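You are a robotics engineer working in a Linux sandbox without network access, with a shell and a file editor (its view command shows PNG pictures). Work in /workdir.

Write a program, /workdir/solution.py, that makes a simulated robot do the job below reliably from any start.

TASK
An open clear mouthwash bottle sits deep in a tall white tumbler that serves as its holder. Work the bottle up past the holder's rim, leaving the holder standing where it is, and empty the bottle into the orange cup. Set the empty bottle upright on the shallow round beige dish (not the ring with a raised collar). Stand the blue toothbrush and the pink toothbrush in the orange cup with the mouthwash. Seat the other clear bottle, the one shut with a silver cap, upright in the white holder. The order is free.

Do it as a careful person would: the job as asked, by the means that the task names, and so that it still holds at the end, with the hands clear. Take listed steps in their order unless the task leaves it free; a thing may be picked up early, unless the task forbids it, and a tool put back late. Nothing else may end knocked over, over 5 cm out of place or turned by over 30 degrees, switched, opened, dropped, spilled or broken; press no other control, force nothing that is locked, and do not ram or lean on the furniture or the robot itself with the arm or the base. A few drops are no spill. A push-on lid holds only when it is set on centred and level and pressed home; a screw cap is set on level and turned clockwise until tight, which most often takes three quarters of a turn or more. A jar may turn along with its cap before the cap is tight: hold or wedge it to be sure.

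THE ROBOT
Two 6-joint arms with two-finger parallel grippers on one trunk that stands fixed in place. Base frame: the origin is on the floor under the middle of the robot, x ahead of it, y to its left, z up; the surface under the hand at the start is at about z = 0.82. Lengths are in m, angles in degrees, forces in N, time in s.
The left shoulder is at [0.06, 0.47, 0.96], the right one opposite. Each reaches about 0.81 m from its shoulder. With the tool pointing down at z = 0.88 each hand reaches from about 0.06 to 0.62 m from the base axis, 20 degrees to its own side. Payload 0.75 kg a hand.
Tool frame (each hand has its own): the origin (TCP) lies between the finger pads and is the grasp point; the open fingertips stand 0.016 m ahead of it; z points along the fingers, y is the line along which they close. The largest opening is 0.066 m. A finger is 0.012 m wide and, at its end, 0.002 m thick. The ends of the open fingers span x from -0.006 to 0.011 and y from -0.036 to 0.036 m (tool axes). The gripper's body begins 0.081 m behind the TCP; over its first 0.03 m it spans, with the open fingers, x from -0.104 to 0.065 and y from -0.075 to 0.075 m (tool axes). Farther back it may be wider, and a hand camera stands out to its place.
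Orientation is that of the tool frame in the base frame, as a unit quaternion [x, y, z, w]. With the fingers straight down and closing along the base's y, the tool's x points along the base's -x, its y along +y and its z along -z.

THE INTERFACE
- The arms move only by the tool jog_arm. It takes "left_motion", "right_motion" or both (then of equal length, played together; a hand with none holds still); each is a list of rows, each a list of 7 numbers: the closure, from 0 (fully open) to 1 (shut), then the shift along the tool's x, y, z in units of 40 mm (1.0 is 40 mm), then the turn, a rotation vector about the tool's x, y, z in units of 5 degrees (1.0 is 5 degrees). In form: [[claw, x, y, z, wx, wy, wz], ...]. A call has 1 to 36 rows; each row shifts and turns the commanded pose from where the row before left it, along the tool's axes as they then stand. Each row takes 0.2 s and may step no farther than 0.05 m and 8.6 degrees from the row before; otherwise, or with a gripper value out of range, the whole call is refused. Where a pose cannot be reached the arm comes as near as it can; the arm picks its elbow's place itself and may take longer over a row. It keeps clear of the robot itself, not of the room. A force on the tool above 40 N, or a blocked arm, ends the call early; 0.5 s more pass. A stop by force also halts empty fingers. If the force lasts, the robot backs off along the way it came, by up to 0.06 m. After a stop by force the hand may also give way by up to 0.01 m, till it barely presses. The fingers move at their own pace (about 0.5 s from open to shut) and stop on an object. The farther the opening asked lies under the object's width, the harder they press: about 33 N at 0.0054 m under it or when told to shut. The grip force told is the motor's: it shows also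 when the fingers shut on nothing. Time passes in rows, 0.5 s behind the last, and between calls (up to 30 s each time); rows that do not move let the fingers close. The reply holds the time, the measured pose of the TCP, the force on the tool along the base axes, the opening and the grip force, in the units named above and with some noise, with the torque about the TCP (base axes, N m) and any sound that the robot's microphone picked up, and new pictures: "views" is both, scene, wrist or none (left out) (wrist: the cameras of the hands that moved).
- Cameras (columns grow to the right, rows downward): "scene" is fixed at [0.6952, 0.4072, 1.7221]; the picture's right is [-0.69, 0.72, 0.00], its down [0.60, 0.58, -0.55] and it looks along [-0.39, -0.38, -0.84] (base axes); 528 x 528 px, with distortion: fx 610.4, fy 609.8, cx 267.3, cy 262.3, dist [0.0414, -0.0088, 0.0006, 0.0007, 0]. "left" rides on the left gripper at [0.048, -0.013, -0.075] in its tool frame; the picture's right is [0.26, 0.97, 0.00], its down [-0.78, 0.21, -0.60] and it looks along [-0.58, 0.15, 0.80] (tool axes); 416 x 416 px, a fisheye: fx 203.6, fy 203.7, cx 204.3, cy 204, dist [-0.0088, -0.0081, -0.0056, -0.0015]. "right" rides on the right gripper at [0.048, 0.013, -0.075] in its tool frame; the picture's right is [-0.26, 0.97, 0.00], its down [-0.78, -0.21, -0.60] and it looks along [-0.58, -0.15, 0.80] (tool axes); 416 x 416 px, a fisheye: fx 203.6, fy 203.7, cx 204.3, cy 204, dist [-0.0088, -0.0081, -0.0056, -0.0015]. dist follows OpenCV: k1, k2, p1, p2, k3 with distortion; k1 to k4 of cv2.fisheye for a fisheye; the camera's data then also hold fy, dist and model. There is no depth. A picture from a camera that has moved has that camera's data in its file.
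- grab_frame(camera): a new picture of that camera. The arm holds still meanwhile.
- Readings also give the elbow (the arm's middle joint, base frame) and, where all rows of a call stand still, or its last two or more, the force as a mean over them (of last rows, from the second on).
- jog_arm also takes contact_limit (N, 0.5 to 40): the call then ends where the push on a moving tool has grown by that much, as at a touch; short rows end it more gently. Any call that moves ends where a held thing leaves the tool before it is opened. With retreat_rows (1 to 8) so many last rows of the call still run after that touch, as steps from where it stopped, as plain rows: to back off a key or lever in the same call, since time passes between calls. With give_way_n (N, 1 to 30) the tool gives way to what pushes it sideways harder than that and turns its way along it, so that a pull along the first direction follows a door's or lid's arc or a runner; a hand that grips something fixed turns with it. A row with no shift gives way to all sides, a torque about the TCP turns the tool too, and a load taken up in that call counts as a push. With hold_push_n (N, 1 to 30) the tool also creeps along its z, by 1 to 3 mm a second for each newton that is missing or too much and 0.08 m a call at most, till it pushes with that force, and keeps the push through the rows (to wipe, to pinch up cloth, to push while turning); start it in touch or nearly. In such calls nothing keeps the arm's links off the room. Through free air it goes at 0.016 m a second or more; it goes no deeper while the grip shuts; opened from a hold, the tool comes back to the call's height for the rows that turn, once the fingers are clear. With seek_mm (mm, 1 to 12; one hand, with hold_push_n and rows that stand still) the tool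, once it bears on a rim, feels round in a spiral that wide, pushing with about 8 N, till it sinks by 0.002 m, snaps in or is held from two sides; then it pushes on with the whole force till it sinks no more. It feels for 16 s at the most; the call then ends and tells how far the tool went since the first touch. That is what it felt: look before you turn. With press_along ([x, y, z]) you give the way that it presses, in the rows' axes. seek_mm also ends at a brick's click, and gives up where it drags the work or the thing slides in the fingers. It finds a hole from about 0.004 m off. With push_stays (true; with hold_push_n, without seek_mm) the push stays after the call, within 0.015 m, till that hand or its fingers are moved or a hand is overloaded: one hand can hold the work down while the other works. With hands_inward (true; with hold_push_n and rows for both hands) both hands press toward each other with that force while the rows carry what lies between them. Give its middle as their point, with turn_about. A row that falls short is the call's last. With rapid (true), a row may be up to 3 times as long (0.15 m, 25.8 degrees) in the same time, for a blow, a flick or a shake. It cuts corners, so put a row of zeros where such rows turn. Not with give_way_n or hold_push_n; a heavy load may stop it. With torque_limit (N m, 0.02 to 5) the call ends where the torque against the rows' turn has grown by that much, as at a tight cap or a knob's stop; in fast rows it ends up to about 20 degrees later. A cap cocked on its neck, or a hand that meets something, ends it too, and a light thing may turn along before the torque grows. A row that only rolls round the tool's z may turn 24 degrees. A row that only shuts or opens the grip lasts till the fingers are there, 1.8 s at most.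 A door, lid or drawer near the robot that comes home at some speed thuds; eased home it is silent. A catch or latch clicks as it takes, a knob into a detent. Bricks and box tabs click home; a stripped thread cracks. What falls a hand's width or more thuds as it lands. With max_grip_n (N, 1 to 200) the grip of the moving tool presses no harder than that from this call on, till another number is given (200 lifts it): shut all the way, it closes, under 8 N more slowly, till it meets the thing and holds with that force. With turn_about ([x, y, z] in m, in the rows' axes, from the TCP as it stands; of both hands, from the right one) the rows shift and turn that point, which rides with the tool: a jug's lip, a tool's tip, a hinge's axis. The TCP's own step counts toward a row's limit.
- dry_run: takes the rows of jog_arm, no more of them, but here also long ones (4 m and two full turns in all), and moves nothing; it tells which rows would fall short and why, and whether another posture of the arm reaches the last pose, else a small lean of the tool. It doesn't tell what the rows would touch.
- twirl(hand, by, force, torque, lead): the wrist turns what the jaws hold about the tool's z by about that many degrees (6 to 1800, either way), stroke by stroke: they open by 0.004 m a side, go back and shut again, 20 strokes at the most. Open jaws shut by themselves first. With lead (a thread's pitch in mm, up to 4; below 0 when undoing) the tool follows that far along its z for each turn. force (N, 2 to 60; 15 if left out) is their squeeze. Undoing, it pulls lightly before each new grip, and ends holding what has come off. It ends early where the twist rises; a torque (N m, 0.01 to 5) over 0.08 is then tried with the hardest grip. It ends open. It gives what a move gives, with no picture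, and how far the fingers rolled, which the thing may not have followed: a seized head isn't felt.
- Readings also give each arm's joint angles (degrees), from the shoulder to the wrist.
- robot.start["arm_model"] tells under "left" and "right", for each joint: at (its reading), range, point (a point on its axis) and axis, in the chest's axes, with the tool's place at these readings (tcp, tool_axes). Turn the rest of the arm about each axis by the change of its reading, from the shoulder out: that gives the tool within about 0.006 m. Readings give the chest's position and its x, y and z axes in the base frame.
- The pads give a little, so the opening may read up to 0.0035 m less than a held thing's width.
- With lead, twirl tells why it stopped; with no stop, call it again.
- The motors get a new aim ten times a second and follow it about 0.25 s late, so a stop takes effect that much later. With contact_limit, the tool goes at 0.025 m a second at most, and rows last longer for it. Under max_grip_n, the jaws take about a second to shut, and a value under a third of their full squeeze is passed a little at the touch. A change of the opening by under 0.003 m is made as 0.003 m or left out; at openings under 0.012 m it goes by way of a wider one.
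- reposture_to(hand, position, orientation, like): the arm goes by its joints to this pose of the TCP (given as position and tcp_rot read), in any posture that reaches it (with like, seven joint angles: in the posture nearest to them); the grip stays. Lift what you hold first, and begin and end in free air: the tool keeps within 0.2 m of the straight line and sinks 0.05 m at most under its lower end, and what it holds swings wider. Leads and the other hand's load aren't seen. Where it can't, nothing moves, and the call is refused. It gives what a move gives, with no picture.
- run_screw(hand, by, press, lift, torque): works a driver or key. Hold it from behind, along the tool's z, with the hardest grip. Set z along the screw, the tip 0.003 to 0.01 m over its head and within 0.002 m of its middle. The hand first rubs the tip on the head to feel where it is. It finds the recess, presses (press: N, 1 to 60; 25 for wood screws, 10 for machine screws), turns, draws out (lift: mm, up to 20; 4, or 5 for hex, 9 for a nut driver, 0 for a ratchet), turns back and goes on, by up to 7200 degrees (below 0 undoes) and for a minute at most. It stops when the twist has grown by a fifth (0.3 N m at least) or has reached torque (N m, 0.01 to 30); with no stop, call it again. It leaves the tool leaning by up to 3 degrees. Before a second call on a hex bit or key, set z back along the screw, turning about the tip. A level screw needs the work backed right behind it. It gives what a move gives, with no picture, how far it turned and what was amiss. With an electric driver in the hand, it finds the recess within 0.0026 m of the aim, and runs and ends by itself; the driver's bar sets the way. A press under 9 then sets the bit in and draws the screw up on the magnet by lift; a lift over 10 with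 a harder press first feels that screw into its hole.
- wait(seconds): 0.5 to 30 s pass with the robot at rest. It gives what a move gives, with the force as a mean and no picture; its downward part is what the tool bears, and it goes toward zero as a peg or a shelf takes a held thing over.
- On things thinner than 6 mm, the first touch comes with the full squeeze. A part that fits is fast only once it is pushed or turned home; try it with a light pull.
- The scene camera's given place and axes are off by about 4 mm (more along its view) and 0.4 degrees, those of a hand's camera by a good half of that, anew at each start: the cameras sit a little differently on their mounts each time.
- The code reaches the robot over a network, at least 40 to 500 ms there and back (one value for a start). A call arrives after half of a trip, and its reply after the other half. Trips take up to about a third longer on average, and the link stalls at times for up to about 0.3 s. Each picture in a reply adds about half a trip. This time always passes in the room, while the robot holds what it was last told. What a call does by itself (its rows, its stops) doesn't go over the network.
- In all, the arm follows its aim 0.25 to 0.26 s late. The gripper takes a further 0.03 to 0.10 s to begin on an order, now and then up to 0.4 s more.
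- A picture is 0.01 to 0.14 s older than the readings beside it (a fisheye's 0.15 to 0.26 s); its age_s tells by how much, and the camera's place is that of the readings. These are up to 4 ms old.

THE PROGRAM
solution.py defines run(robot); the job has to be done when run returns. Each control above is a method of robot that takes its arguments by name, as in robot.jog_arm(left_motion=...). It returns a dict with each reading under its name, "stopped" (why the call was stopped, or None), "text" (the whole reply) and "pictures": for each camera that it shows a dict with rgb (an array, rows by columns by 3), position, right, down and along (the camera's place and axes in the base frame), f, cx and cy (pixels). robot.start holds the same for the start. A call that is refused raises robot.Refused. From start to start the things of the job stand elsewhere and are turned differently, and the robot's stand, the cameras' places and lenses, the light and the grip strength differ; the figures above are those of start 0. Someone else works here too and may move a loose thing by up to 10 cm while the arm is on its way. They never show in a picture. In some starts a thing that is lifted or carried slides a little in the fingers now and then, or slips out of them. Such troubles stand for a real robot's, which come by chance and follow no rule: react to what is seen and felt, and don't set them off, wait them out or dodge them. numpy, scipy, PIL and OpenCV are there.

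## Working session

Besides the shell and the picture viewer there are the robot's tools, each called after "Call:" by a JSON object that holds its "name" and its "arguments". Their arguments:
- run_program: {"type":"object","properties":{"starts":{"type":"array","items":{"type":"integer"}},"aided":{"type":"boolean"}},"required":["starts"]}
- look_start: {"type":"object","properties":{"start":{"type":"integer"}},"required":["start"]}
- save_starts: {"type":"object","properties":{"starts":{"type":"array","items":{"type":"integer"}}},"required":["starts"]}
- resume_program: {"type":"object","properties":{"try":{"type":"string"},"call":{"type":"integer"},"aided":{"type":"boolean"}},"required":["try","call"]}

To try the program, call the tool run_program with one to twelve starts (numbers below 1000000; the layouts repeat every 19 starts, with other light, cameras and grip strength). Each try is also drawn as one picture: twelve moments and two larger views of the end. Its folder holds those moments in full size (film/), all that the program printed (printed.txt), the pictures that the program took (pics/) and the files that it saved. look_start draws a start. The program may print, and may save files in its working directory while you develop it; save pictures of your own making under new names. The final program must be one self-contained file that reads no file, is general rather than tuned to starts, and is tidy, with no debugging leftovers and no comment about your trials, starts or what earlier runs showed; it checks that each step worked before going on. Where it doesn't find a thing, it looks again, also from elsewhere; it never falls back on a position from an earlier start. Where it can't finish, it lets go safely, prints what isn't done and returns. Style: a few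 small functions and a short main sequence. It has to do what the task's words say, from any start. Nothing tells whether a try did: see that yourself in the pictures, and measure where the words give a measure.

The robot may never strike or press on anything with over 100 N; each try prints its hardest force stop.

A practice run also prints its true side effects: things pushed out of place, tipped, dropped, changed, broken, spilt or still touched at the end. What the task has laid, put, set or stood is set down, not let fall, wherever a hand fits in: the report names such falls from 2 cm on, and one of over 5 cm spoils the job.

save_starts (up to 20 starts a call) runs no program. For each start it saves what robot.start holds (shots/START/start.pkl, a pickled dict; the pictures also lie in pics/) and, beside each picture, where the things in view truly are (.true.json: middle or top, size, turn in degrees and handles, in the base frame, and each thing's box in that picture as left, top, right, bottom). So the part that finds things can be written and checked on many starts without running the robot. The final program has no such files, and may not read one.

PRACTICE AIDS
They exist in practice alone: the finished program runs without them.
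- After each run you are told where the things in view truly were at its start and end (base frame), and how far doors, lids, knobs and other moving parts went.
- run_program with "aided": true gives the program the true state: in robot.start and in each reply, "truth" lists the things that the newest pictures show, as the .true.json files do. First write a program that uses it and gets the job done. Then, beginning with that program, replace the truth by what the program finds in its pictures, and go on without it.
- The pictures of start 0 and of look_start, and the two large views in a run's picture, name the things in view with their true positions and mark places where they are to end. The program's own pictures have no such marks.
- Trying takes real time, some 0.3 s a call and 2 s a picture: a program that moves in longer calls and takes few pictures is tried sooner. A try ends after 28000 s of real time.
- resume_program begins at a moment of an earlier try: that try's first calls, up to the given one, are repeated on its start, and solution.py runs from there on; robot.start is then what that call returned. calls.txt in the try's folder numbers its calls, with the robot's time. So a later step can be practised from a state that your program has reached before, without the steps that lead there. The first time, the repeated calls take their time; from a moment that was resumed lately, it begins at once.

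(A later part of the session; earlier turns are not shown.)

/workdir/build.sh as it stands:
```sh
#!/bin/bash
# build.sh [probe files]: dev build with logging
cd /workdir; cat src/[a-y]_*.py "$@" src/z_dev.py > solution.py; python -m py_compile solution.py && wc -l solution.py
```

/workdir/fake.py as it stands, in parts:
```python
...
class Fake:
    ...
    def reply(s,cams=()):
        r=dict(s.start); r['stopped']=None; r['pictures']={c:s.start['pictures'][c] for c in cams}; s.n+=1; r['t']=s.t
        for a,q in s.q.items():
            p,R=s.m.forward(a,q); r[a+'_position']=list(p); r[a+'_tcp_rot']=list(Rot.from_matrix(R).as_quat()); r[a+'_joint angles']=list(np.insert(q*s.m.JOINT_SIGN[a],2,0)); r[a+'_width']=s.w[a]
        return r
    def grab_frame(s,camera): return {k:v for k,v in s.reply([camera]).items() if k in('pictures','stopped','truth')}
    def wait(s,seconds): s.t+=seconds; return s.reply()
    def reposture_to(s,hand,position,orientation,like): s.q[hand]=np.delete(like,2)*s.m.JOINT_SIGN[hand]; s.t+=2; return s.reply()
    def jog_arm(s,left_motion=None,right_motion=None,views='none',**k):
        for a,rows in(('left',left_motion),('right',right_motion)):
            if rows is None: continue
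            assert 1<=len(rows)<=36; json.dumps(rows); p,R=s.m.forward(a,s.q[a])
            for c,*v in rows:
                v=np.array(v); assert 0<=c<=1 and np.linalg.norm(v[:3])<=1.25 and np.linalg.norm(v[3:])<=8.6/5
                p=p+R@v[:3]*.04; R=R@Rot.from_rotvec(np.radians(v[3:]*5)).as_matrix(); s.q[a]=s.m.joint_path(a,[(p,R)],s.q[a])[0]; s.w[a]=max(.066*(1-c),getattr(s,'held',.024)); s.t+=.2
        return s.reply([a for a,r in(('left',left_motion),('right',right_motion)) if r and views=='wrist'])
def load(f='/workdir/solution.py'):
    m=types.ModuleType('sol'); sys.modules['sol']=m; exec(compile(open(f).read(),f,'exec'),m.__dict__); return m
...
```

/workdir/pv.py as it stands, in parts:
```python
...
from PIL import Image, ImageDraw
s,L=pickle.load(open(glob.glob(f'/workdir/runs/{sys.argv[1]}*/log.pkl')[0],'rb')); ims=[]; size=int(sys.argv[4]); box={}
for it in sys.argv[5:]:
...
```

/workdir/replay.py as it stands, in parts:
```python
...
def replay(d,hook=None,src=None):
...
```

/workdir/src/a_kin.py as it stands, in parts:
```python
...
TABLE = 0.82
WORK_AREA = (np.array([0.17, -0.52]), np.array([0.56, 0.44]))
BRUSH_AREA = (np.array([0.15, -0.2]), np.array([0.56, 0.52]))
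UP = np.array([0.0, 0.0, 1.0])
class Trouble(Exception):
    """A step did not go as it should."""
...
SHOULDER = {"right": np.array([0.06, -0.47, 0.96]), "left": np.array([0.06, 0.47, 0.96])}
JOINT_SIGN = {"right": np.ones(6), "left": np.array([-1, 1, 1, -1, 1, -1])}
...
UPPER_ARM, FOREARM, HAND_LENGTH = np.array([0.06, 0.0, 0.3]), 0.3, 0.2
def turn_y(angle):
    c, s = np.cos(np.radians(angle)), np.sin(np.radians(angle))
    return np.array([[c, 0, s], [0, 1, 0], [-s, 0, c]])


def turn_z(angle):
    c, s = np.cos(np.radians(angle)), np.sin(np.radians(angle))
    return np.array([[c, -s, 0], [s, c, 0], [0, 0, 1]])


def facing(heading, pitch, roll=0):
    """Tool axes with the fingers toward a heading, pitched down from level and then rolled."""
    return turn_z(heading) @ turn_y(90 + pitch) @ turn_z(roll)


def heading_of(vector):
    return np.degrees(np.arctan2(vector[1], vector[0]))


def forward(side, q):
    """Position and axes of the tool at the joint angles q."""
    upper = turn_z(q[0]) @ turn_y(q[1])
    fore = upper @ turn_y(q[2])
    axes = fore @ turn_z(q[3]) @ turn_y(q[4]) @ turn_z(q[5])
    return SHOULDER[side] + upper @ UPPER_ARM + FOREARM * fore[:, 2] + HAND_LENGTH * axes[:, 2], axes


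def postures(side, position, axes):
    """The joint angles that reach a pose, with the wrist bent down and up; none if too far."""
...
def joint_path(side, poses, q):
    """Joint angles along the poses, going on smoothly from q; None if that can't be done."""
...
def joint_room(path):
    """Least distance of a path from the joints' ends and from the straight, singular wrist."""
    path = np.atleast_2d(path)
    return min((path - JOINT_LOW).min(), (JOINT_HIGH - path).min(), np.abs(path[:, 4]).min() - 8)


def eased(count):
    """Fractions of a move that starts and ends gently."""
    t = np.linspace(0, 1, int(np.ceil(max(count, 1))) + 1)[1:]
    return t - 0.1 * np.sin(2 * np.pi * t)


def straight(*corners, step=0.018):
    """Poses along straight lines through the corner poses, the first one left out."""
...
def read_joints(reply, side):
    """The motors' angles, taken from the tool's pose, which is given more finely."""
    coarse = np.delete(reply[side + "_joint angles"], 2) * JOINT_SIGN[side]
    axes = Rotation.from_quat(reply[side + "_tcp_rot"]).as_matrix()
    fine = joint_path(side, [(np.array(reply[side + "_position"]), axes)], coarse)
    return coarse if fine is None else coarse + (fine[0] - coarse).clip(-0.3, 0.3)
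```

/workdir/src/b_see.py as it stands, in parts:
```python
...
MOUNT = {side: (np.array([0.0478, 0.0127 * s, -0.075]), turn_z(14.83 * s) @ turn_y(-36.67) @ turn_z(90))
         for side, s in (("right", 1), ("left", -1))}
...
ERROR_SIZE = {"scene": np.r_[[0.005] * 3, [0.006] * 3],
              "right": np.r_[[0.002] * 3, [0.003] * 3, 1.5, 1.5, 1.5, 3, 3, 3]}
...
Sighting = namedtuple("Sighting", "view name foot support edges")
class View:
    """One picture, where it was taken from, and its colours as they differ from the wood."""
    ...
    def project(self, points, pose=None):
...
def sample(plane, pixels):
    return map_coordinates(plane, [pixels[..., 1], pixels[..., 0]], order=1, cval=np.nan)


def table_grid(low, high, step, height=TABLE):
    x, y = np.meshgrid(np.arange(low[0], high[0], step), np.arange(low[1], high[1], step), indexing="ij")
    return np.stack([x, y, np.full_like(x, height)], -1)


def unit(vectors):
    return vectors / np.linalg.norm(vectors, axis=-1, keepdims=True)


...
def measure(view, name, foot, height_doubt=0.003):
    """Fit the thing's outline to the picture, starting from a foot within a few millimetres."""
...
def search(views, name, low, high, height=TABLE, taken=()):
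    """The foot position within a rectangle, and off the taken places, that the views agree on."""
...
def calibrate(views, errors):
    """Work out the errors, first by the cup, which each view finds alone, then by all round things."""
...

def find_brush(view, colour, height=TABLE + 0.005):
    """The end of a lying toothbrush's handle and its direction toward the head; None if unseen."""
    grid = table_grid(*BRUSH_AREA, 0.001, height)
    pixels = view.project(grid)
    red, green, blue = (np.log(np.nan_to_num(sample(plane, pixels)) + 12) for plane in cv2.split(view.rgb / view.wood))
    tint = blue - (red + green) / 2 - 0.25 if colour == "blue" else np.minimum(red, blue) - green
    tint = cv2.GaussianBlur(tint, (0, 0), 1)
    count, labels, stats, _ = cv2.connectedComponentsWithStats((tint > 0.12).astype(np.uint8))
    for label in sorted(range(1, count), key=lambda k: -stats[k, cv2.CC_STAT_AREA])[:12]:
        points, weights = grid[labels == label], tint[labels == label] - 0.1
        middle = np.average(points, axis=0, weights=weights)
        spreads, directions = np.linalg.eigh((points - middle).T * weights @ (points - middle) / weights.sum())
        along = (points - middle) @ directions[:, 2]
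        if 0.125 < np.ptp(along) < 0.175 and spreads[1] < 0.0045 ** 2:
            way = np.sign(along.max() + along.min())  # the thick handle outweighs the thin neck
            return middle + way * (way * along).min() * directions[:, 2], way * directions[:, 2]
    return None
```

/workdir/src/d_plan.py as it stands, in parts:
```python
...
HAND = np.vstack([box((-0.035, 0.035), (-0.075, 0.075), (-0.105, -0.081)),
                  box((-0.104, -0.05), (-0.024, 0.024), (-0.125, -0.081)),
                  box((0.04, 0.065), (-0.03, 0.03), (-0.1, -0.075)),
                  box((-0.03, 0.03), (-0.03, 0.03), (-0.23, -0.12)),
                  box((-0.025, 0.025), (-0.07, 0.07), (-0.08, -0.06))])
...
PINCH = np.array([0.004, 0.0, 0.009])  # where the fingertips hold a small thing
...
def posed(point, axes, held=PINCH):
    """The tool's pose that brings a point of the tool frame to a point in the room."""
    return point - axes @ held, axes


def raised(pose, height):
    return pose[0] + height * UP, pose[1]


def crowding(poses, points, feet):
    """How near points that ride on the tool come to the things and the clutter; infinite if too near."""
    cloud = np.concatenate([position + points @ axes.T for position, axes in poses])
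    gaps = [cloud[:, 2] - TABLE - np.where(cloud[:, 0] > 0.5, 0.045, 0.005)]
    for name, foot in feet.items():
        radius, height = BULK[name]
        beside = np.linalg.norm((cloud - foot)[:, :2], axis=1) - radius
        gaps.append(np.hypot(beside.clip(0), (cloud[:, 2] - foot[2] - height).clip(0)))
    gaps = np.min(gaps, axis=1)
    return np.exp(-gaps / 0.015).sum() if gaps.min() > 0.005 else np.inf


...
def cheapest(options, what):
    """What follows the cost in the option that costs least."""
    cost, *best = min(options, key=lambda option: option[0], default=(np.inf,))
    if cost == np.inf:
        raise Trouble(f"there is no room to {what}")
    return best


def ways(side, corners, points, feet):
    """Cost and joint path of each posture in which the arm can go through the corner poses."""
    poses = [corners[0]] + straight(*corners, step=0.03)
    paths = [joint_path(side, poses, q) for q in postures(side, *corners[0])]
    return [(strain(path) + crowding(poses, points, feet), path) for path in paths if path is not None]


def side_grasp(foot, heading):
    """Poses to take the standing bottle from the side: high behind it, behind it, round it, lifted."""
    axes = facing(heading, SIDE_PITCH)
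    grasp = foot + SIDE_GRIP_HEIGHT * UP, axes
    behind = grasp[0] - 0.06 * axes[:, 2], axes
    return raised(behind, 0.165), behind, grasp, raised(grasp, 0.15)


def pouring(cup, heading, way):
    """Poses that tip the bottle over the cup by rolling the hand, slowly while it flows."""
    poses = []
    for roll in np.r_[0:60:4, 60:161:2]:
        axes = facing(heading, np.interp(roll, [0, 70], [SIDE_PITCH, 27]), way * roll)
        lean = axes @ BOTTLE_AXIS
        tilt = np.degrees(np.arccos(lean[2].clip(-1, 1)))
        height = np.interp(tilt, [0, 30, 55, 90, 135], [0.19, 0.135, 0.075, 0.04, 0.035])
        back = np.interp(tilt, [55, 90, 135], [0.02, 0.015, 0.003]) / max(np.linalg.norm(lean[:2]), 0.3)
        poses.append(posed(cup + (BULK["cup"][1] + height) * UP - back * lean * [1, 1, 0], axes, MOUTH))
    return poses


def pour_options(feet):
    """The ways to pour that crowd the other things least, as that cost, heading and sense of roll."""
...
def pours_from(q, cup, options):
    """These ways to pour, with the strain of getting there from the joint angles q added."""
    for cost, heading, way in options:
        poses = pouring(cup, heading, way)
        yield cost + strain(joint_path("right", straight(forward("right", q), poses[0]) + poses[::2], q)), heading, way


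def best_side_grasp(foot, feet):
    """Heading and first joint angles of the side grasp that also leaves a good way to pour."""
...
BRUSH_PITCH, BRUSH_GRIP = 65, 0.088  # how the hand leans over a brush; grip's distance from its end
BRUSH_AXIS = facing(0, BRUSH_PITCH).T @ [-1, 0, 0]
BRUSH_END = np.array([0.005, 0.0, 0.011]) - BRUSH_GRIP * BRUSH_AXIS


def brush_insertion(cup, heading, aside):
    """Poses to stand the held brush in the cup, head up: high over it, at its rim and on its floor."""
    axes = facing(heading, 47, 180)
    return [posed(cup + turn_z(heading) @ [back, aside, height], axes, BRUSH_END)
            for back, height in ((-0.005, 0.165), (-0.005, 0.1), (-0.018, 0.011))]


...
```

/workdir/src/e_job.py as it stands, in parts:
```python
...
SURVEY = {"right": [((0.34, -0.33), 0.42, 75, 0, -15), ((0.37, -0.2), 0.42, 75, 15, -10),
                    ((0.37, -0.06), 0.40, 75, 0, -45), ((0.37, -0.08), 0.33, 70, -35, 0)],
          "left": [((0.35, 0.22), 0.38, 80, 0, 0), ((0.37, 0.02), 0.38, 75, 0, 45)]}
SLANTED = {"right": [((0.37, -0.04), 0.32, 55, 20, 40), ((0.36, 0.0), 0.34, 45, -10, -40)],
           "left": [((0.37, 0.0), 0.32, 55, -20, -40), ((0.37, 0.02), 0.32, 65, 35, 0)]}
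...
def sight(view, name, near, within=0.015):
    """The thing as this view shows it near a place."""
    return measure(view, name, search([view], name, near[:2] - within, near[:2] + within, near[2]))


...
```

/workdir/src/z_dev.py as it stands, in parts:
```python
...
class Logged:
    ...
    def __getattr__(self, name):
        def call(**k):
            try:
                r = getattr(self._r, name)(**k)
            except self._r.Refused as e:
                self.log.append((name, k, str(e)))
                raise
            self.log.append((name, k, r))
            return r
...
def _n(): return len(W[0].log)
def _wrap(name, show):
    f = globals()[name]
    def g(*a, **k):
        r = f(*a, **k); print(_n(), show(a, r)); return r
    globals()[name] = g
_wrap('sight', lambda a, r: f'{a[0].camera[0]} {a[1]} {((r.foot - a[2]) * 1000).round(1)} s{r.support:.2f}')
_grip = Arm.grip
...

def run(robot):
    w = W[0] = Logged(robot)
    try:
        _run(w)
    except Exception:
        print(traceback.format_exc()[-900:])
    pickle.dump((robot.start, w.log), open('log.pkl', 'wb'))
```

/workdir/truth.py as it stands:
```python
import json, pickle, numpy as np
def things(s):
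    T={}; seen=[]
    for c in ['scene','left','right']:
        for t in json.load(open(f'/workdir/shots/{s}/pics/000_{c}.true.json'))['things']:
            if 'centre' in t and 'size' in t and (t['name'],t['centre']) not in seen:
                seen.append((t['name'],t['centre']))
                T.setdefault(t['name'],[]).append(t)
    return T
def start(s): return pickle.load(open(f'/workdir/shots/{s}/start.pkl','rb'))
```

```bash
cd /workdir && cp -r src src_v1 && cat > src/c_arm.py <<'E'


# ---------------------------------------------------------------- moving

FRICTION = np.array([0.12, 0.45, 0.33, 0.2, 0.28, 0.15])  # how far an unloaded joint trails its aim
SAG_PER_NM = np.array([0.0, 0.165, 0.085, 0.8, 0.27, 0.8])
PARKED = np.array([0.0, -15, 95, 0, 75, 0])


def sag(side, q):
    """How far each joint gives under the arm's own weight."""
    def energy(angles):
        position, axes = forward(side, angles)
        return 8.0 * (turn_y(angles[1]) @ UPPER_ARM)[2] + 14.0 * position[2] - 8.9 * HAND_LENGTH * axes[2, 2]

    return SAG_PER_NM * np.array([energy(q) - energy(q + step) for step in np.eye(6)]) / np.radians(1)


class Arm:
    """One arm, steered by its true joint angles."""

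    def __init__(self, robot, side, errors):
        self.robot, self.side, self.errors = robot, side, errors
        self.closure, self.held_width = 0.0, None
        self.lead, self.trim = np.zeros(6), np.zeros(6)
        self.note(robot.start)
        self.aim, self.sent = self.joints, forward(side, self.read)

    def note(self, reply):
        self.reply, self.read = reply, read_joints(reply, self.side)

    @property
    def joints(self):
        return self.read + self.errors[self.side][6:]

    @property
    def pose(self):
        return forward(self.side, self.joints)

    @property
    def target(self):
        return forward(self.side, self.aim)

    @property
    def width(self):
        return self.reply[self.side + "_width"]

    def order(self, q):
        """The joint angles to ask for so that the arm comes to q."""
        self.lead = np.clip(self.lead + 10 * (q - self.aim), -1, 1)
        self.aim, give = q, sag(self.side, q)
        return q - self.errors[self.side][6:] - give + self.lead * (FRICTION + np.abs(give) / 2) + self.trim

    def travel(self, q):
        """Go through free air to the joint angles q."""
        start, self.trim = self.aim, np.zeros(6)
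        asked = self.order(q)
        position, axes = forward(self.side, asked)
        try:
            self.note(self.robot.reposture_to(
                hand=self.side, position=position.tolist(), orientation=Rotation.from_matrix(axes).as_quat().tolist(),
                like=np.insert(asked * JOINT_SIGN[self.side], 2, 0).tolist()))
            self.sent = position, axes
        except self.robot.Refused:
            self.aim = start
            self.follow(start + np.outer(eased(np.abs(q - start).max() / 4), q - start))
        self.check()

    def follow(self, path, views="none"):
        """Jog along a path of joint angles."""
        rows = []
        for q in path:
            (p0, r0), (p1, r1) = self.sent, forward(self.side, self.order(q))
            turn = Rotation.from_matrix(r0.T @ r1).as_rotvec()
            count = int(max(np.linalg.norm(p1 - p0) / 0.045, np.degrees(np.linalg.norm(turn)) / 8)) + 1
            for k in range(count):
                axes = r0 @ Rotation.from_rotvec(turn * k / count).as_matrix()
                rows.append([self.closure, *(axes.T @ (p1 - p0) / count / 0.04), *(np.degrees(turn) / count / 5)])
            self.sent = p1, r1
        for chunk in np.array_split(np.array(rows), (len(rows) + 35) // 36):
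            self.note(self.robot.jog_arm(**{self.side + "_motion": chunk.tolist()}, views=views))
            self.check()

    def check(self):
        """Raise if the last call was cut short or the fingers have lost what they held."""
        lost = self.held_width is not None and abs(self.width - self.held_width) > 0.005
        if lost:
            self.held_width = None
        if self.reply["stopped"] or any("out of reach" in key for key in self.reply):
            self.aim, self.sent = self.joints, forward(self.side, self.read)
            raise Trouble(f"the {self.side} arm was stopped: {self.reply['stopped'] or 'out of reach'}")
        if lost:
            raise Trouble(f"the {self.side} hand lost its hold")

    def settle(self, within=0.0013):
        """Take out what is left between the aim and the readings."""
        goal = self.aim
        for _ in range(3):
            if np.linalg.norm(self.target[0] - self.pose[0]) < within:
                return
            miss = goal - self.joints
            self.trim = np.clip(self.trim + miss * np.where(miss * self.lead > 0, 0.9, 0.3), -1, 1)
            self.aim = self.joints
            self.follow([goal] * 2)

    def move(self, *corners, step=0.018):
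        """Go along straight lines through the corner poses."""
        path = joint_path(self.side, straight(self.target, *corners, step=step), self.aim)
        if path is None or joint_room(path) < 0:
            raise Trouble(f"the {self.side} arm can't go that way")
        self.follow(path)

    def grip(self, width):
        """Shut the fingers on a thing that should be about this wide."""
        self.closure = 1.0
        self.follow([self.aim] * 2)
        if abs(self.width - width) > 0.004:
            raise Trouble(f"the {self.side} hand shut on {self.width * 1000:.0f} mm instead of {width * 1000:.0f} mm")
        self.held_width = self.width

    def release(self, closure=0.0):
        self.closure, self.held_width = closure, None
        self.follow([self.aim] * 2)

    def set_down(self, pose):
        """Lower what is held toward a pose till the hand no longer follows, then stop pushing."""
        self.move(raised(pose, 0.024), step=0.012)
        self.settle()
        for height in np.arange(0.016, -0.017, -0.004):
            self.move(raised(pose, height))
            if self.pose[0][2] - self.target[0][2] > 0.005:
                self.aim = self.joints
                return
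        raise Trouble(f"nothing bears what the {self.side} hand holds")

    def look(self):
        self.follow([self.aim], views="wrist")
        return View(self.reply, self.side, self.errors)


def viewpoint(side, target, distance, pitch, swing=0, roll=0):
    """Joint angles that show the target above the fingers; swing turns the hand off the arm's plane."""
    for pitch in range(pitch, 30, -5):
        axes = facing(heading_of(target - SHOULDER[side]) + swing, pitch, roll)
        position = target - axes @ (MOUNT[side][0] + distance * np.array([-0.2, 0, 0.98]))
        for q in postures(side, position, axes):
            if joint_room(q) > 4:
                return q
    raise Trouble(f"the {side} hand can't look there")
E
cat > t10.py <<'E'
import numpy as np, dev, pickle
m=dev.lib()
for side in ('right','left'):
  for place,*how in m.SURVEY[side]+m.SLANTED[side]:
    q=m.viewpoint(side,np.r_[place,.86],*how); p,R=m.forward(side,q); print(side,p.round(3),q.round(),np.degrees(np.arcsin(-R[2,2])).round())
err,feet,rec=pickle.load(open('v/r008.pkl','rb'))
s,L=pickle.load(open('runs/008_start0/log.pkl','rb'))
for i,c in((70,'right'),(72,'right'),(120,'right'),(161,'right'),(186,'left'),(197,'left'),(148,'scene')):
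    v=m.View(L[i-1][2],c,err); near=np.array([.458,-.213,.824]); f=m.sight(v,'bottle',near); print(i,(f.foot-[.462,-.212,.824])*1000,round(f.support,2))
rng=np.random.default_rng(0)
for i,name,near in((32,'holder',feet['holder']),(97,'holder',feet['holder']),(57,'dish',feet['dish']),(78,'capped',np.array([.281,-.327,.82])),(84,'capped',np.array([.281,-.327,.82])),(72,'bottle',feet['bottle'])):
    v=m.View(L[i-1][2],'right',err); out=[]
    for k in range(30):
        a=rng.uniform(0,6.28); r=rng.uniform(.03,.1); out.append(m.sight(v,name,near+[r*np.cos(a),r*np.sin(a),0]).support)
    print(i,name,np.sort(out)[-6:])
E
python t10.py
```

```text
right [ 0.24 -0.4   1.18] [ 18. -35. 100.   2. 101. -23.] 75.0
right [ 0.32 -0.31  1.18] [ 27. -16.  85.   7.  97. -37.] 75.0
right [ 0.34 -0.15  1.16] [ 48.   5.  65.   1.  95. -50.] 75.0
right [ 0.28 -0.12  1.09] [ 65.   0.  87. -15.  80.  50.] 70.0
right [ 0.33 -0.19  1.04] [ 36. -12. 113.  26.  53.  -9.] 55.0
right [ 0.25 -0.15  1.04] [ 66. -22. 128. -24.  33.  -6.] 45.0
left [0.3  0.28 1.15] [-38. -15.  90.  -0.  95.   3.] 80.0
left [0.34 0.11 1.14] [-51.  13.  58.  -1.  94.  49.] 75.0
left [0.33 0.15 1.04] [-40.  -6. 107. -25.  52.   7.] 55.0
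left [0.27 0.07 1.07] [-71.   6.  85.  20.  74. -53.] 65.0
70 [-3.36 -1.49  2.4 ] 0.54
72 [-2.12 -1.17  1.28] 0.59
120 [-5.41 -3.07  0.08] 0.3
161 [-4.7  -0.05 -1.23] 0.24
186 [-0.41 -1.56 -3.54] 0.84
197 [-0.2  -2.14 -3.44] 0.84
148 [ 3.16 14.91  0.19] 0.27
32 holder [0.22 0.22 0.25 0.29 0.3  0.32]
97 holder [0.21 0.22 0.23 0.24 0.28 0.29]
57 dish [0.24 0.28 0.28 0.37 0.45 0.47]
78 capped [0.19 0.19 0.19 0.24 0.24 0.3 ]
84 capped [0.26 0.34 0.37 0.38 0.52 0.52]
72 bottle [0.28 0.29 0.3  0.31 0.35 0.36]
```

```bash
cd /workdir && python - <<'E'
import re
p='src/b_see.py'; s=open(p).read()
i=s.index('def find_brush')
s=s[:i]+'''def tint(view, colour, points):
    """How much the picture shows a toothbrush's colour at points in the room."""
    pixels = view.project(points)
    red, green, blue = (np.log(np.nan_to_num(sample(plane, pixels)) + 12) for plane in cv2.split(view.rgb / view.wood))
    return blue - (red + green) / 2 - 0.25 if colour == "blue" else np.minimum(red, blue) - green


def find_lying_brush(view, colour):
    """The end of a lying toothbrush's handle and its direction toward the head; None if unseen."""
    grid = table_grid(*BRUSH_AREA, 0.001, TABLE + 0.005)
    shade = cv2.GaussianBlur(tint(view, colour, grid), (0, 0), 1)
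    count, labels, stats, _ = cv2.connectedComponentsWithStats((shade > 0.12).astype(np.uint8))
    for label in sorted(range(1, count), key=lambda k: -stats[k, cv2.CC_STAT_AREA])[:12]:
        points, weights = grid[labels == label], shade[labels == label] - 0.1
        middle = np.average(points, axis=0, weights=weights)
        spreads, directions = np.linalg.eigh((points - middle).T * weights @ (points - middle) / weights.sum())
        along = (points - middle) @ directions[:, 2]
        if 0.125 < np.ptp(along) < 0.175 and spreads[1] < 0.0045 ** 2:
            way = np.sign(along.max() + along.min())  # the thick handle outweighs the thin neck
            return middle + way * (way * along).min() * directions[:, 2], way * directions[:, 2]
    return None


def find_standing_brush(view, colour, cup):
    """Points along a toothbrush that leans in the cup, taken from the cup's foot; None if unseen."""
    ends = np.array([turn_z(a) @ [radius, 0, 0.008] for radius in (0.012, 0.024) for a in range(0, 360, 15)])
    rims = np.array([turn_z(a) @ [radius, 0, 0.09] for radius in (0.026, 0.033) for a in range(0, 360, 3)])[:, None]
    shafts = (ends + np.linspace(0, 0.145, 30)[:, None, None, None] * unit(rims - ends)).reshape(30, -1, 3)
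    shown = (tint(view, colour, cup + shafts[12:]) / 0.2).clip(0, 1).mean(axis=0)
    return shafts[:, shown.argmax()] if shown.max() > 0.6 else None
'''
open(p,'w').write(s)

p='src/d_plan.py'; s=open(p).read()
s=s.replace('''back, height in ((-0.005, 0.165), (-0.005, 0.1), (-0.018, 0.011))]''','''back, height in ((-0.005, 0.175), (-0.005, 0.1), (-0.014, 0.011))]''')
i=s.index('def brush_insertion')
s=s[:i]+'''HELD_BRUSH = np.vstack([BRUSH_END + np.outer(np.linspace(0, 0.15, 16), BRUSH_AXIS),
                        [[0.005, s * y, z] for s in (1, -1) for y, z in ((0.004, 0.014), (0.012, -0.005))]])


def brush_insertion(cup, heading, aside):
    """Poses to stand the held brush in the cup, head up: seeing the cup, over it, at its rim, on its floor."""
    axes = facing(heading, 47, 180)
    return [posed(cup + turn_z(heading) @ [ahead, aside, height], axes, BRUSH_END)
            for ahead, height in ((-0.11, 0.175), (-0.005, 0.175), (-0.005, 0.1), (-0.014, 0.011))]


def best_insertion(feet, shafts):
    """Heading, sideways offset and first joint angles of the roomiest way to bring a brush into the cup."""
    options = []
    for swing, aside in itertools.product(range(-70, 71, 10), (-0.013, 0.013)):
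        heading = heading_of(feet["cup"] - SHOULDER["left"]) + swing
        corners = brush_insertion(feet["cup"], heading, aside)
        cloud = swept(straight(*corners, step=0.008), np.vstack([HAND, HELD_BRUSH])) - feet["cup"]
        rubbing = sum(20 * np.exp(-np.linalg.norm(cloud[:, None] - shaft, axis=2).min() / 0.004) for shaft in shafts)
        options += [(cost + rubbing, heading, aside, path[0]) for cost, path in ways("left", corners, HAND, feet)]
    return cheapest(options, "bring a brush into the cup")
'''
s=s.replace('''BRUSH_END = np.array([0.005, 0.0, 0.011]) - BRUSH_GRIP * BRUSH_AXIS

''','''BRUSH_END = np.array([0.005, 0.0, 0.011]) - BRUSH_GRIP * BRUSH_AXIS''')
s=s.replace('''def crowding(poses''','''def swept(poses, points):
    return np.concatenate([position + points @ axes.T for position, axes in poses])


def crowding(poses''').replace('''    cloud = np.concatenate([position + points @ axes.T for position, axes in poses])
''','''    cloud = swept(poses, points)
''')
s=s.replace("[0.19, 0.135, 0.075, 0.04, 0.035]","[0.19, 0.135, 0.078, 0.044, 0.037]")
open(p,'w').write(s)
E
cat > src/e_job.py <<'E'


# ---------------------------------------------------------------- the job

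# Looks over the table, as (x and y looked at, distance, pitch, swing, roll).
SURVEY = {"right": [((0.34, -0.33), 0.42, 75, 0, -15), ((0.37, -0.2), 0.42, 75, 15, -10),
                    ((0.37, -0.06), 0.40, 75, 0, -45)],
          "left": [((0.35, 0.22), 0.38, 80, 0, 0), ((0.37, 0.02), 0.38, 75, 0, 45)]}
SLANTED = {"right": [((0.37, -0.08), 0.33, 70, -35, 0), ((0.37, -0.04), 0.32, 55, 20, 40),
                     ((0.36, 0.0), 0.34, 45, -10, -40)],
           "left": [((0.37, 0.0), 0.32, 55, -20, -40), ((0.37, 0.02), 0.32, 65, 35, 0)]}
GRIP_HEIGHT = {"bottle": 0.132, "capped": 0.119}
GRIP_WIDTH = {"bottle": 0.0216, "capped": 0.027, "body": 0.046, "brush": 0.008}
FLOOR = {"dish": 0.004, "holder": 0.005}
SEEN = 0.55  # the share of a thing's outline that has to show


class Bench:
    """The robot, its errors, and what is known of the things on the table."""

    def __init__(self, robot):
        self.robot, self.feet, self.shafts = robot, {}, {}
        self.errors = {camera: np.zeros(len(size)) for camera, size in ERROR_SIZE.items()}
        self.right, self.left = Arm(robot, "right", self.errors), Arm(robot, "left", self.errors)
        self.within, self.pitch, self.poured = {"bottle": "holder"}, None, False

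    def scene(self):
        return View(self.robot.grab_frame(camera="scene"), "scene", self.errors)

    def see(self, view, name):
        """Measure a thing anew near where it was last seen."""
        found = sight(view, name, self.feet[name])
        if found.support < SEEN:
            raise Trouble(f"the {name} is not where it should be")
        self.feet[name] = np.r_[found.foot[:2], self.feet[name][2]]

    def obstacles(self):
        return {name: foot for name, foot in self.feet.items() if name not in ("bottle", "dish")}


def tour(arm, looks):
    views = []
    for place, *how in looks:
        arm.travel(viewpoint(arm.side, np.r_[place, TABLE + 0.04], *how))
        views.append(arm.look())
    return views


def sight(view, name, near, within=0.015):
    """The thing as this view shows it near a place."""
    return measure(view, name, search([view], name, near[:2] - within, near[:2] + within, near[2]))


def survey(bench, slanted=False):
    """Pictures of the table from the scene camera and both hands, which end parked."""
    for arm in (bench.left, bench.right):
        arm.travel(PARKED)
    views = [bench.scene()]
    for arm in (bench.left, bench.right):
        views += tour(arm, SURVEY[arm.side] + (SLANTED[arm.side] if slanted else []))
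        arm.travel(PARKED)
    return views


def find_things(bench, views):
    taken = []
    for name in ("cup", "holder", "dish", "capped"):
        if name in bench.within:
            bench.feet[name] = bench.feet[bench.within[name]] + FLOOR[bench.within[name]] * UP
        elif name != "capped" or not bench.right.held_width or "bottle" not in bench.within:
            bench.feet[name] = search(views, name, *WORK_AREA, taken=taken)
            taken.append(bench.feet[name])


def get_ready(bench):
    views = survey(bench, slanted=True)
    calibrate(views, bench.errors)
    for arm in (bench.left, bench.right):
        arm.aim = arm.aim + bench.errors[arm.side][6:]
    find_things(bench, views)


def over(point, pitch):
    return posed(point, facing(heading_of(point - SHOULDER["right"]), pitch))


def home_in(bench, name, heights):
    """Come down over a thing in stages, measuring it anew at each."""
    for height in heights:
        bench.right.move(over(bench.feet[name] + height * UP, bench.pitch), step=0.015)
        bench.right.settle(0.003)
        bench.see(bench.right.look(), name)


def pick(bench, name, target):
    arm, seen_by = bench.right, bench.within.get(name, name)
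    height = FLOOR.get(seen_by, 0) + GRIP_HEIGHT[name]
    bench.pitch = pitch = next(p for p in (75, 70, 65, 60, 55, 50) if all(
        any(joint_room(q) > 10 and q[2] > 35 for q in postures("right", *over(bench.feet[place] + h * UP, p))[:1])
        for place in (seen_by, target) for h in (height, height + 0.145)))
    arm.travel(postures("right", *over(bench.feet[seen_by] + (height + 0.12) * UP, pitch))[0])
    home_in(bench, seen_by, (height + 0.12, height + 0.045))
    grasp = over(bench.feet[seen_by] + height * UP, pitch)
    arm.move(raised(grasp, 0.025), grasp, step=0.01)
    arm.settle()
    arm.grip(GRIP_WIDTH[name])
    arm.look()
    arm.move(raised(grasp, 0.03), step=0.006)
    view = arm.look()
    if seen_by != name:
        bench.see(view, seen_by)
    arm.move(raised(grasp, 0.14), step=0.012)
    arm.look()
    bench.within.pop(name, None)


def carry(bench, name, target):
    arm, height = bench.right, FLOOR[target] + GRIP_HEIGHT[name]
    if not arm.held_width:
        pick(bench, name, target)
    else:
        arm.travel(postures("right", *over(bench.feet[target] + (height + 0.14) * UP, bench.pitch))[0])
    home_in(bench, target, (height + 0.14, height + (0.115 if target == "holder" else 0.045)))
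    arm.set_down(over(bench.feet[target] + height * UP, bench.pitch))
    place = arm.pose
    arm.release()
    bench.within[name] = target
    bench.feet[name] = np.r_[(place[0] + place[1] @ PINCH)[:2], TABLE + FLOOR[target]]
    arm.move(raised(place, 0.05), step=0.01)
    sight(arm.look(), name, bench.feet[name])
    arm.move(raised(place, 0.13))
    sight(arm.look(), name, bench.feet[name])


def watch_cup(bench):
    """Look at the cup with the left hand from the side; tell whether it has stayed in place."""
    before = bench.feet["cup"]
    bench.see(bench.left.look(), "cup")
    return np.linalg.norm(bench.feet["cup"] - before) < 0.004


def pour(bench):
    arm = bench.right
    bench.left.travel(postures("left", bench.feet["cup"] + [0, 0.33, 0.26], facing(-90, 55))[0])
    watch_cup(bench)
    arm.travel(postures("right", *over(bench.feet["bottle"] + 0.22 * UP, 60))[0])
    view = arm.look()
    sight(view, "bottle", bench.feet["bottle"])
    bench.see(view, "dish")
    foot = bench.feet["bottle"]
    heading, q = best_side_grasp(foot, bench.obstacles())
    high, behind, grasp, lifted = side_grasp(foot, heading)
    arm.travel(q)
    arm.move(behind)
    arm.settle()
    arm.look()
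    arm.move(grasp, step=0.01)
    arm.settle()
    arm.grip(GRIP_WIDTH["body"])
    arm.look()
    arm.move(lifted, step=0.012)
    lifted_joints = arm.aim
    for _ in range(3):
        way = cheapest(pours_from(arm.aim, bench.feet["cup"], pour_options(bench.obstacles())), "pour")
        poses = pouring(bench.feet["cup"], *way)
        arm.move(poses[0], step=0.015)
        if watch_cup(bench):
            break
    path = joint_path("right", poses, arm.aim)
    for part in np.split(path, [16, 26, 34, 42, 52]):
        arm.follow(part, views="wrist")
        arm.settle(0.004)
    bench.robot.wait(seconds=3)
    arm.look()
    bench.poured = True
    arm.follow(path[::-2])
    arm.move(lifted)
    sight(bench.scene(), "dish", bench.feet["dish"])
    arm.look()
    arm.set_down(side_grasp(bench.feet["dish"] + FLOOR["dish"] * UP, heading)[2])
    place = arm.target
    arm.release()
    behind = place[0] - 0.06 * place[1][:, 2], place[1]
    arm.move(behind, step=0.01)
    arm.look()
    arm.move(raised(behind, 0.165))
    arm.travel(postures("right", *over(bench.feet["dish"] + 0.24 * UP, 60))[0])
    sight(arm.look(), "bottle", bench.feet["dish"] + FLOOR["dish"] * UP)
    arm.travel(PARKED)


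def brush_grasp(view, colour):
    found = find_lying_brush(view, colour)
    if found is None:
        raise Trouble(f"the {colour} toothbrush is not to be seen")
    return posed(found[0], facing(heading_of(-found[1]), BRUSH_PITCH), BRUSH_END)


def pick_brush(arm, colour):
    pose = brush_grasp(tour(arm, SURVEY["left"][:1])[0], colour)
    for _ in range(3):
        arm.travel(postures("left", *raised(pose, 0.09))[0])
        before, pose = pose, brush_grasp(arm.look(), colour)
        if np.linalg.norm(pose[0] - before[0]) < 0.015:
            break
    arm.closure = 0.5
    arm.move(raised(pose, 0.015))
    arm.settle()
    arm.move(raised(pose, -0.001), step=0.005)
    arm.grip(GRIP_WIDTH["brush"])
    arm.move(raised(pose, 0.03), step=0.008)
    arm.look()
    arm.move(raised(pose, 0.24))


def stand_brush(bench, colour):
    arm = bench.left
    if not arm.held_width:
        pick_brush(arm, colour)
    heading, aside, q = best_insertion(bench.obstacles(), bench.shafts.values())
    arm.travel(q)
    bench.see(arm.look(), "cup")
    seeing, high, rim, low = brush_insertion(bench.feet["cup"], heading, aside)
    arm.move(high, rim)
    arm.settle()
    arm.move(low, step=0.01)
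    arm.look()
    arm.release(0.65)
    arm.move((low[0] - 0.05 * low[1][:, 2], low[1]), step=0.01)
    arm.closure = 0
    arm.move(raised(arm.target, 0.13))
    view = arm.look()
    bench.see(view, "cup")
    shaft = find_standing_brush(view, colour, bench.feet["cup"])
    if shaft is None:
        raise Trouble(f"the {colour} toothbrush is not standing in the cup")
    bench.shafts[colour] = shaft


def back_off(arm):
    """Open the fingers unless they hold something, and rise clear of the things."""
    if not arm.held_width:
        arm.release()
    while arm.target[0][2] < 1.08:
        arm.move(raised(arm.target, 0.04), step=0.01)


def persist(bench, step, *arguments):
    for attempt in range(3):
        try:
            if attempt:
                back_off(bench.left)
                back_off(bench.right)
                find_things(bench, survey(bench))
            return step(bench, *arguments)
        except Trouble as trouble:
            print(trouble)
    raise Trouble("giving up")


def run(robot):
    bench = Bench(robot)
    get_ready(bench)
    persist(bench, carry, "bottle", "dish")
    persist(bench, carry, "capped", "holder")
    persist(bench, pour)
    persist(bench, stand_brush, "blue")
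    persist(bench, stand_brush, "pink")
    bench.left.travel(PARKED)
E
python - <<'E'
p='/workdir/src/z_dev.py'; s=open(p).read()
i=s.index("_wrap('sight'"); j=s.index("def run(robot)")
s=s[:i]+'''_notes = []
def _say(*a): _notes.append(f"{_n()} " + " ".join(map(str, a)))
def _wrap(name, show):
    f = globals()[name]
    def g(*a, **k):
        r = f(*a, **k); _say(show(a, r)); return r
    globals()[name] = g
_wrap('sight', lambda a, r: f'{a[0].camera[0]} {a[1]} {((r.foot - a[2]) * 1000).round(1)} s{r.support:.2f}')
def _after(name):
    f = getattr(Arm, name)
    def g(self, *a, **k):
        f(self, *a, **k); _say(name, self.width, ((self.pose[0] - (a[0] if name == 'set_down' else self.target)[0]) * 1000).round(1))
    setattr(Arm, name, g)
_after('grip'); _after('release'); _after('set_down')
_print = print
def print(*a):
    _say(*a); _print(_n(), *a)


'''+s[j:]+"    open('notes.txt', 'w').write('\\n'.join(_notes) + '\\n')\n"
i=s.index("def _wrap(name, show):"); j=s.index("_notes = []")
s=s[:i]+s[j:]
s=s.replace("            except self._r.Refused as e:\n","            except self._r.Refused as e:\n                print('refused', name, e)\n").replace('[-900:]','[-500:]')
open(p,'w').write(s)
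E
cat > smoke.py <<'E'
import fake, sys, os, numpy as np, dev
m=fake.load(); os.chdir('/tmp')
for n in map(int,sys.argv[1:]):
    T=dev.feet(n); f=fake.Fake(m,n)
    m.calibrate=lambda *a:None; m.search=lambda v,name,lo,hi,h=.82,**k:T[name] if hi[0]-lo[0]>.1 else np.r_[(lo+hi)/2,h]; m.measure=lambda v,name,foot,*a:m.Sighting(v,name,foot,.9,None)
    m.find_lying_brush=lambda v,c:(T['holder']+[-.06+.1*(c=='pink'),.25,.005],np.array([0,1.,0]))
    m.find_standing_brush=lambda v,c,cup:np.array([.017,.017,.008])+np.outer(np.linspace(0,.145,30),[-.4,-.4,.82])
    if not hasattr(m,'g0'):
        m.g0=m.Arm.grip; m.s0=m.Arm.set_down
    def grip(a,w): f.held=w; m.g0(a,w); 
    def sd(a,p): a.move(m.raised(p,.024)); a.move(m.raised(p,-.01)); a.move(p)
    m.Arm.grip=grip; m.Arm.set_down=sd; m.FRICTION[:]=0; m.SAG_PER_NM[:]=0
    m.run(f); print(n,'calls',f.n,'t',round(f.t),end='; ',flush=True)
E
./build.sh && time python smoke.py $(seq 0 18)
```

```text
1032 solution.py
0 calls 148 t 162; 1 calls 148 t 158; 2 calls 148 t 163; 3 calls 148 t 161; 4 calls 148 t 160; 5 calls 148 t 159; 6 calls 148 t 158; 7 calls 148 t 160; 8 calls 148 t 163; 9 calls 148 t 162; 10 calls 148 t 162; 11 calls 148 t 161; 12 calls 148 t 159; 13 calls 148 t 161; 14 calls 148 t 156; 15 calls 148 t 162; 16 calls 148 t 162; 17 calls 148 t 162; 18 calls 148 t 160; 
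real	1m19.264s
user	1m17.579s
sys	0m2.941s
```

```bash
cd /workdir && cat > t11.py <<'E'
import numpy as np, dev, pickle,time
m=dev.lib()
err,feet,rec=pickle.load(open('v/r008.pkl','rb'))
s,L=pickle.load(open('runs/008_start0/log.pkl','rb'))
for i,c in((197,'left'),(199,'left'),(171,'left'),(194,'scene')):
    v=m.View(L[i-1][2],c,err)
    for col in('blue','pink'):
        t=time.time(); r=m.find_standing_brush(v,col,feet['cup']); print(i,col,None if r is None else ((r[15]+feet['cup']).round(3),r[0]*1000,r[-1]*1000),round(time.time()-t,2))
E
python t11.py
```

```text
197 blue (array([0.36, 0.03, 0.9 ]), array([-11.59,   3.11,   8.  ]), array([-24.8 , -31.92, 148.08])) 0.04
197 pink (array([0.36, 0.03, 0.9 ]), array([-12.  , -20.78,   8.  ]), array([-17.8 , -21.23, 152.88])) 0.04
199 blue None 0.04
199 pink None 0.04
171 blue None 0.04
171 pink None 0.04
194 blue (array([0.35, 0.02, 0.9 ]), array([-16.97, -16.97,   8.  ]), array([-25.95, -30.25, 152.11])) 0.03
194 pink None 0.03
```

Call:
{"name": "run_program", "arguments": {"starts": [20], "aided": true}}

```text
start 20: the program ran to its end; ended at 337 s after 176 calls; force stops 3, the hardest at 40 N; side effects: none; picture: runs/009_start20/film.png
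truly, at the start (base frame, m): mouthwash bottle middle [0.32, -0.02, 0.894], turned 90.0 degrees; bleed cup middle [0.33, 0.096, 0.865], turned 154.0 degrees; soil pipe dust cap middle [0.42, -0.076, 0.828], turned -1.0 degrees; toothbrush middle [0.264, 0.306, 0.825], turned 162.0 degrees; bleed cup top [0.33, 0.096, 0.824], turned 154.0 degrees; toothbrush middle [0.364, 0.306, 0.825], turned 161.0 degrees; face toner bottle middle [0.268, -0.247, 0.881], turned -126.0 degrees; tumbler top [0.32, -0.02, 0.825], turned 90.0 degrees; lid middle [0.268, -0.247, 0.938], turned -126.0 degrees; toothbrush tumbler middle [0.32, -0.02, 0.869], turned 90.0 degrees; detail scrubbing brush middle [0.501, -0.43, 0.827], turned 95.0 degrees; lid middle [0.42, -0.29, 0.828], turned 90.0 degrees; cistern fill nozzle middle [0.56, -0.52, 0.841], turned 90.0 degrees; flush valve flapper middle [0.515, 0.077, 0.835], turned 120.0 degrees; new tap cartridge middle [0.58, -0.41, 0.848], turned 90.0 degrees; shower rose middle [0.56, -0.605, 0.84], turned 90.0 degrees
truly, at the end (base frame, m): mouthwash bottle middle [0.422, -0.073, 0.893], turned 76.0 degrees; bleed cup middle [0.33, 0.096, 0.865], turned 154.0 degrees; soil pipe dust cap middle [0.42, -0.075, 0.828], turned -1.0 degrees; toothbrush middle [0.274, 0.307, 0.825], turned 179.0 degrees; bleed cup top [0.33, 0.096, 0.824], turned 154.0 degrees; toothbrush middle [0.364, 0.306, 0.825], turned 161.0 degrees; face toner bottle middle [0.32, -0.018, 0.886], turned -113.0 degrees; toilet floor flange middle [0.535, 0.25, 0.84], turned 90.0 degrees; battery pack middle [0.53, 0.4, 0.851], turned 90.0 degrees; detail scrubbing brush middle [0.501, -0.43, 0.827], turned 95.0 degrees; cistern fill nozzle middle [0.56, -0.52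, 0.841], turned 90.0 degrees; new tap cartridge middle [0.58, -0.41, 0.848], turned 90.0 degrees; toothbrush tumbler middle [0.32, -0.02, 0.869], turned 90.0 degrees; flush valve flapper middle [0.515, 0.077, 0.835], turned 120.0 degrees; lid middle [0.42, -0.29, 0.828], turned 90.0 degrees; lid middle [0.32, -0.018, 0.943], turned -113.0 degrees
truly, parts that move: hose clip band slides from -37 (shut) to 37 (open) mm: 0 at the start, 0 to 0 on the way, 0 at the end; moisture meter switch slides from 0 (shut) to 14 (open) mm: 0 at the start, 0 to 0 on the way, 0 at the end; screwdriver switch slides from 0 (shut) to 14 (open) mm: 0 at the start, 0 to 0 on the way, 0 at the end
145 the left arm was stopped: stopped in row 1 (left hand): the force on the tool passed its limit at 40 N (the readings are from after the stop); the commanded pose is now the measured one
146 the left arm was stopped: stopped in row 2 (left hand): the force on the tool passed its limit at 40 N (the readings are from after the stop); the commanded pose is now the measured one
176 the left arm was stopped: stopped in row 1 (left hand): the force on the tool passed its limit at 40 N (the readings are from after the stop); the commanded pose is now the measured one
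176 Traceback (most recent call last):
  File "solution.py", line 1028, in run
    _run(w)
    ~~~~^^^
  File "solution.py", line 977, in run
    persist(bench, stand_brush, "blue")
    ~~~~~~~^^^^^^^^^^^^^^^^^^^^^^^^^^^^
  File "solution.py", line 968, in persist
    raise Trouble("giving up")
<run_path>.Trouble: giving up
```

```bash
cd /workdir; cat runs/009_start20/notes.txt | cut -c1-60 | paste - - ; cat > lg.py <<'E'
"""lg.py run from to side: per-call aim/read"""
import sys,glob,numpy as np,replay,dev
d=glob.glob(f'/workdir/runs/{sys.argv[1]}*')[0]; a,b=int(sys.argv[2]),int(sys.argv[3])
m,R,rec=replay.replay(d)
for r in rec:
    if a<=r['i']<=b:
        s=r['side']; rp=R.L[r['i']-1]; p=m.forward(s,r['q'])[0]
        print(r['i'],s[0],r['call'][:3],len(rp[1].get(s+'_motion',[])),'p',(p*1000).round(),'miss',((p-m.forward(s,r['aim'])[0])*1000).round(1),'F',rp[2][s+'_force'],'w',r['w'],'lead',r['lead'][:3].round(1),'trim',r['trim'][:3].round(2),'STOP' if rp[2]['stopped'] else '')
E
python lg.py 009 136 147
```

```text
28 r holder [-0.   0.2  0.3] s1.00	31 r holder [-0.4 -0.9  1.3] s0.94
35 grip 0.0223 [-0.  -0.   3.1]	38 r holder [ 0.1 -0.3  1.6] s0.88
42 r dish [-0.1  0.   3.1] s0.75	44 r dish [-0.1 -0.5  1.5] s0.77
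53 set_down 0.0221 [2.5 2.2 3.5]	54 release 0.0655 [-0.3 -0.4 -3.5]
56 r bottle [3.5 1.4 0.6] s0.39	58 r bottle [-1.5 -1.1  4.4] s0.58
61 r capped [ 0.5  0.8 -2.3] s0.67	63 r capped [-1.1 -1.2 -0.1] s0.70
66 grip 0.0264 [ 0.   0.1 -0.5]	73 r holder [0.4 0.9 0.8] s0.67
76 r holder [-0.3  0.   1.3] s0.65	85 set_down 0.0264 [ 2.3  3.  -0.5]
86 release 0.066 [-0.4 -1.5 -5.3]	88 r capped [-2.8 -2.7  1.3] s0.89
90 r capped [-1.4 -1.5 -1.2] s0.85	92 l cup [-0.7 -5.2 -3.8] s1.00
94 r bottle [-2.9 -1.8  4.2] s0.52	94 r dish [0.2 0.9 1.3] s0.80
100 grip 0.0442 [-0.   0.1 -1.2]	104 l cup [-0.4 -0.6 -4.6] s1.00
117 s dish [-0.1 -1.7  0.8] s0.64	129 set_down 0.0437 [ 2.3  1.2 -1. ]
130 release 0.0655 [ 2.3 -0.5  1. ]	135 r bottle [-0.1  1.1  3.6] s0.53
145 the left arm was stopped: stopped in row 1 (left hand): 	146 the left arm was stopped: stopped in row 2 (left hand): 
147 release 0.0655 [ 1.6  0.3 -0.1]	154 release 0.0655 [-2.1 -1.7 -2.1]
176 the left arm was stopped: stopped in row 1 (left hand): 	176 Traceback (most recent call last):
  File "solution.py", line 1028, in run	    _run(w)
    ~~~~^^^	  File "solution.py", line 977, in run
    persist(bench, stand_brush, "blue")	    ~~~~~~~^^^^^^^^^^^^^^^^^^^^^^^^^^^^
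  File "solution.py", line 968, in persist	    raise Trouble("giving up")
<run_path>.Trouble: giving up	
136 r rep 0 p [ 421. -470. 1135.] miss [ 0.3 -0.4 -1.4] F [13.5, 0.0, 5.6] w 0.0655 lead [-1. -1.  1.] trim [0. 0. 0.] 
137 l rep 0 p [ 301.  280. 1142.] miss [ 2.6 -1.1 -6.1] F [-1.1, 2.6, -9.6] w 0.066 lead [-1.   0.9 -1. ] trim [0. 0. 0.] 
138 l jog 1 p [ 301.  280. 1142.] miss [ 2.5 -1.6 -5.7] F [-1.0, 2.1, -7.5] w 0.066 lead [-1.   0.9 -1. ] trim [0. 0. 0.] 
139 l rep 0 p [258. 319. 926.] miss [-0.  -1.3 -0.7] F [13.0, -5.4, 0.0] w 0.066 lead [ 1. -1.  1.] trim [0. 0. 0.] 
140 l jog 1 p [257. 319. 926.] miss [-0.6 -0.8 -0.9] F [12.2, -5.9, -1.1] w 0.066 lead [ 1. -1.  1.] trim [0. 0. 0.] 
141 l jog 5 p [257. 317. 853.] miss [-1.   0.4  0.8] F [2.5, 1.3, 8.9] w 0.0331 lead [-1.  1.  1.] trim [0. 0. 0.] 
142 l jog 2 p [256. 318. 851.] miss [-1.5  0.9 -0.6] F [-9.6, 5.2, 2.9] w 0.0331 lead [-1.  1. -1.] trim [-0.23  0.29 -0.07] 
143 l jog 2 p [258. 316. 852.] miss [-0.1 -0.8 -0.5] F [-11.4, 3.1, 4.4] w 0.0331 lead [ 1.  1. -1.] trim [-0.16  0.42 -0.2 ] 
144 l jog 4 p [260. 317. 839.] miss [2.  0.3 3.4] F [-3.9, 7.0, 26.3] w 0.0317 lead [1. 1. 1.] trim [-0.16  0.42 -0.2 ] 
145 l jog 2 p [260. 317. 840.] miss [ 2.1 -0.   3.5] F [1.6, 2.8, 3.3] w 0.0242 lead [1. 1. 1.] trim [-0.16  0.42 -0.2 ] STOP
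146 l jog 2 p [256. 316. 840.] miss [-3.7 -0.8  0.6] F [-2.3, 2.4, 0.9] w 0.0598 lead [1. 1. 1.] trim [-0.16  0.42 -0.2 ] STOP
147 l jog 2 p [258. 317. 840.] miss [ 1.6  0.3 -0.1] F [-3.1, 2.9, 7.9] w 0.0655 lead [1. 1. 1.] trim [-0.16  0.42 -0.2 ] 
```

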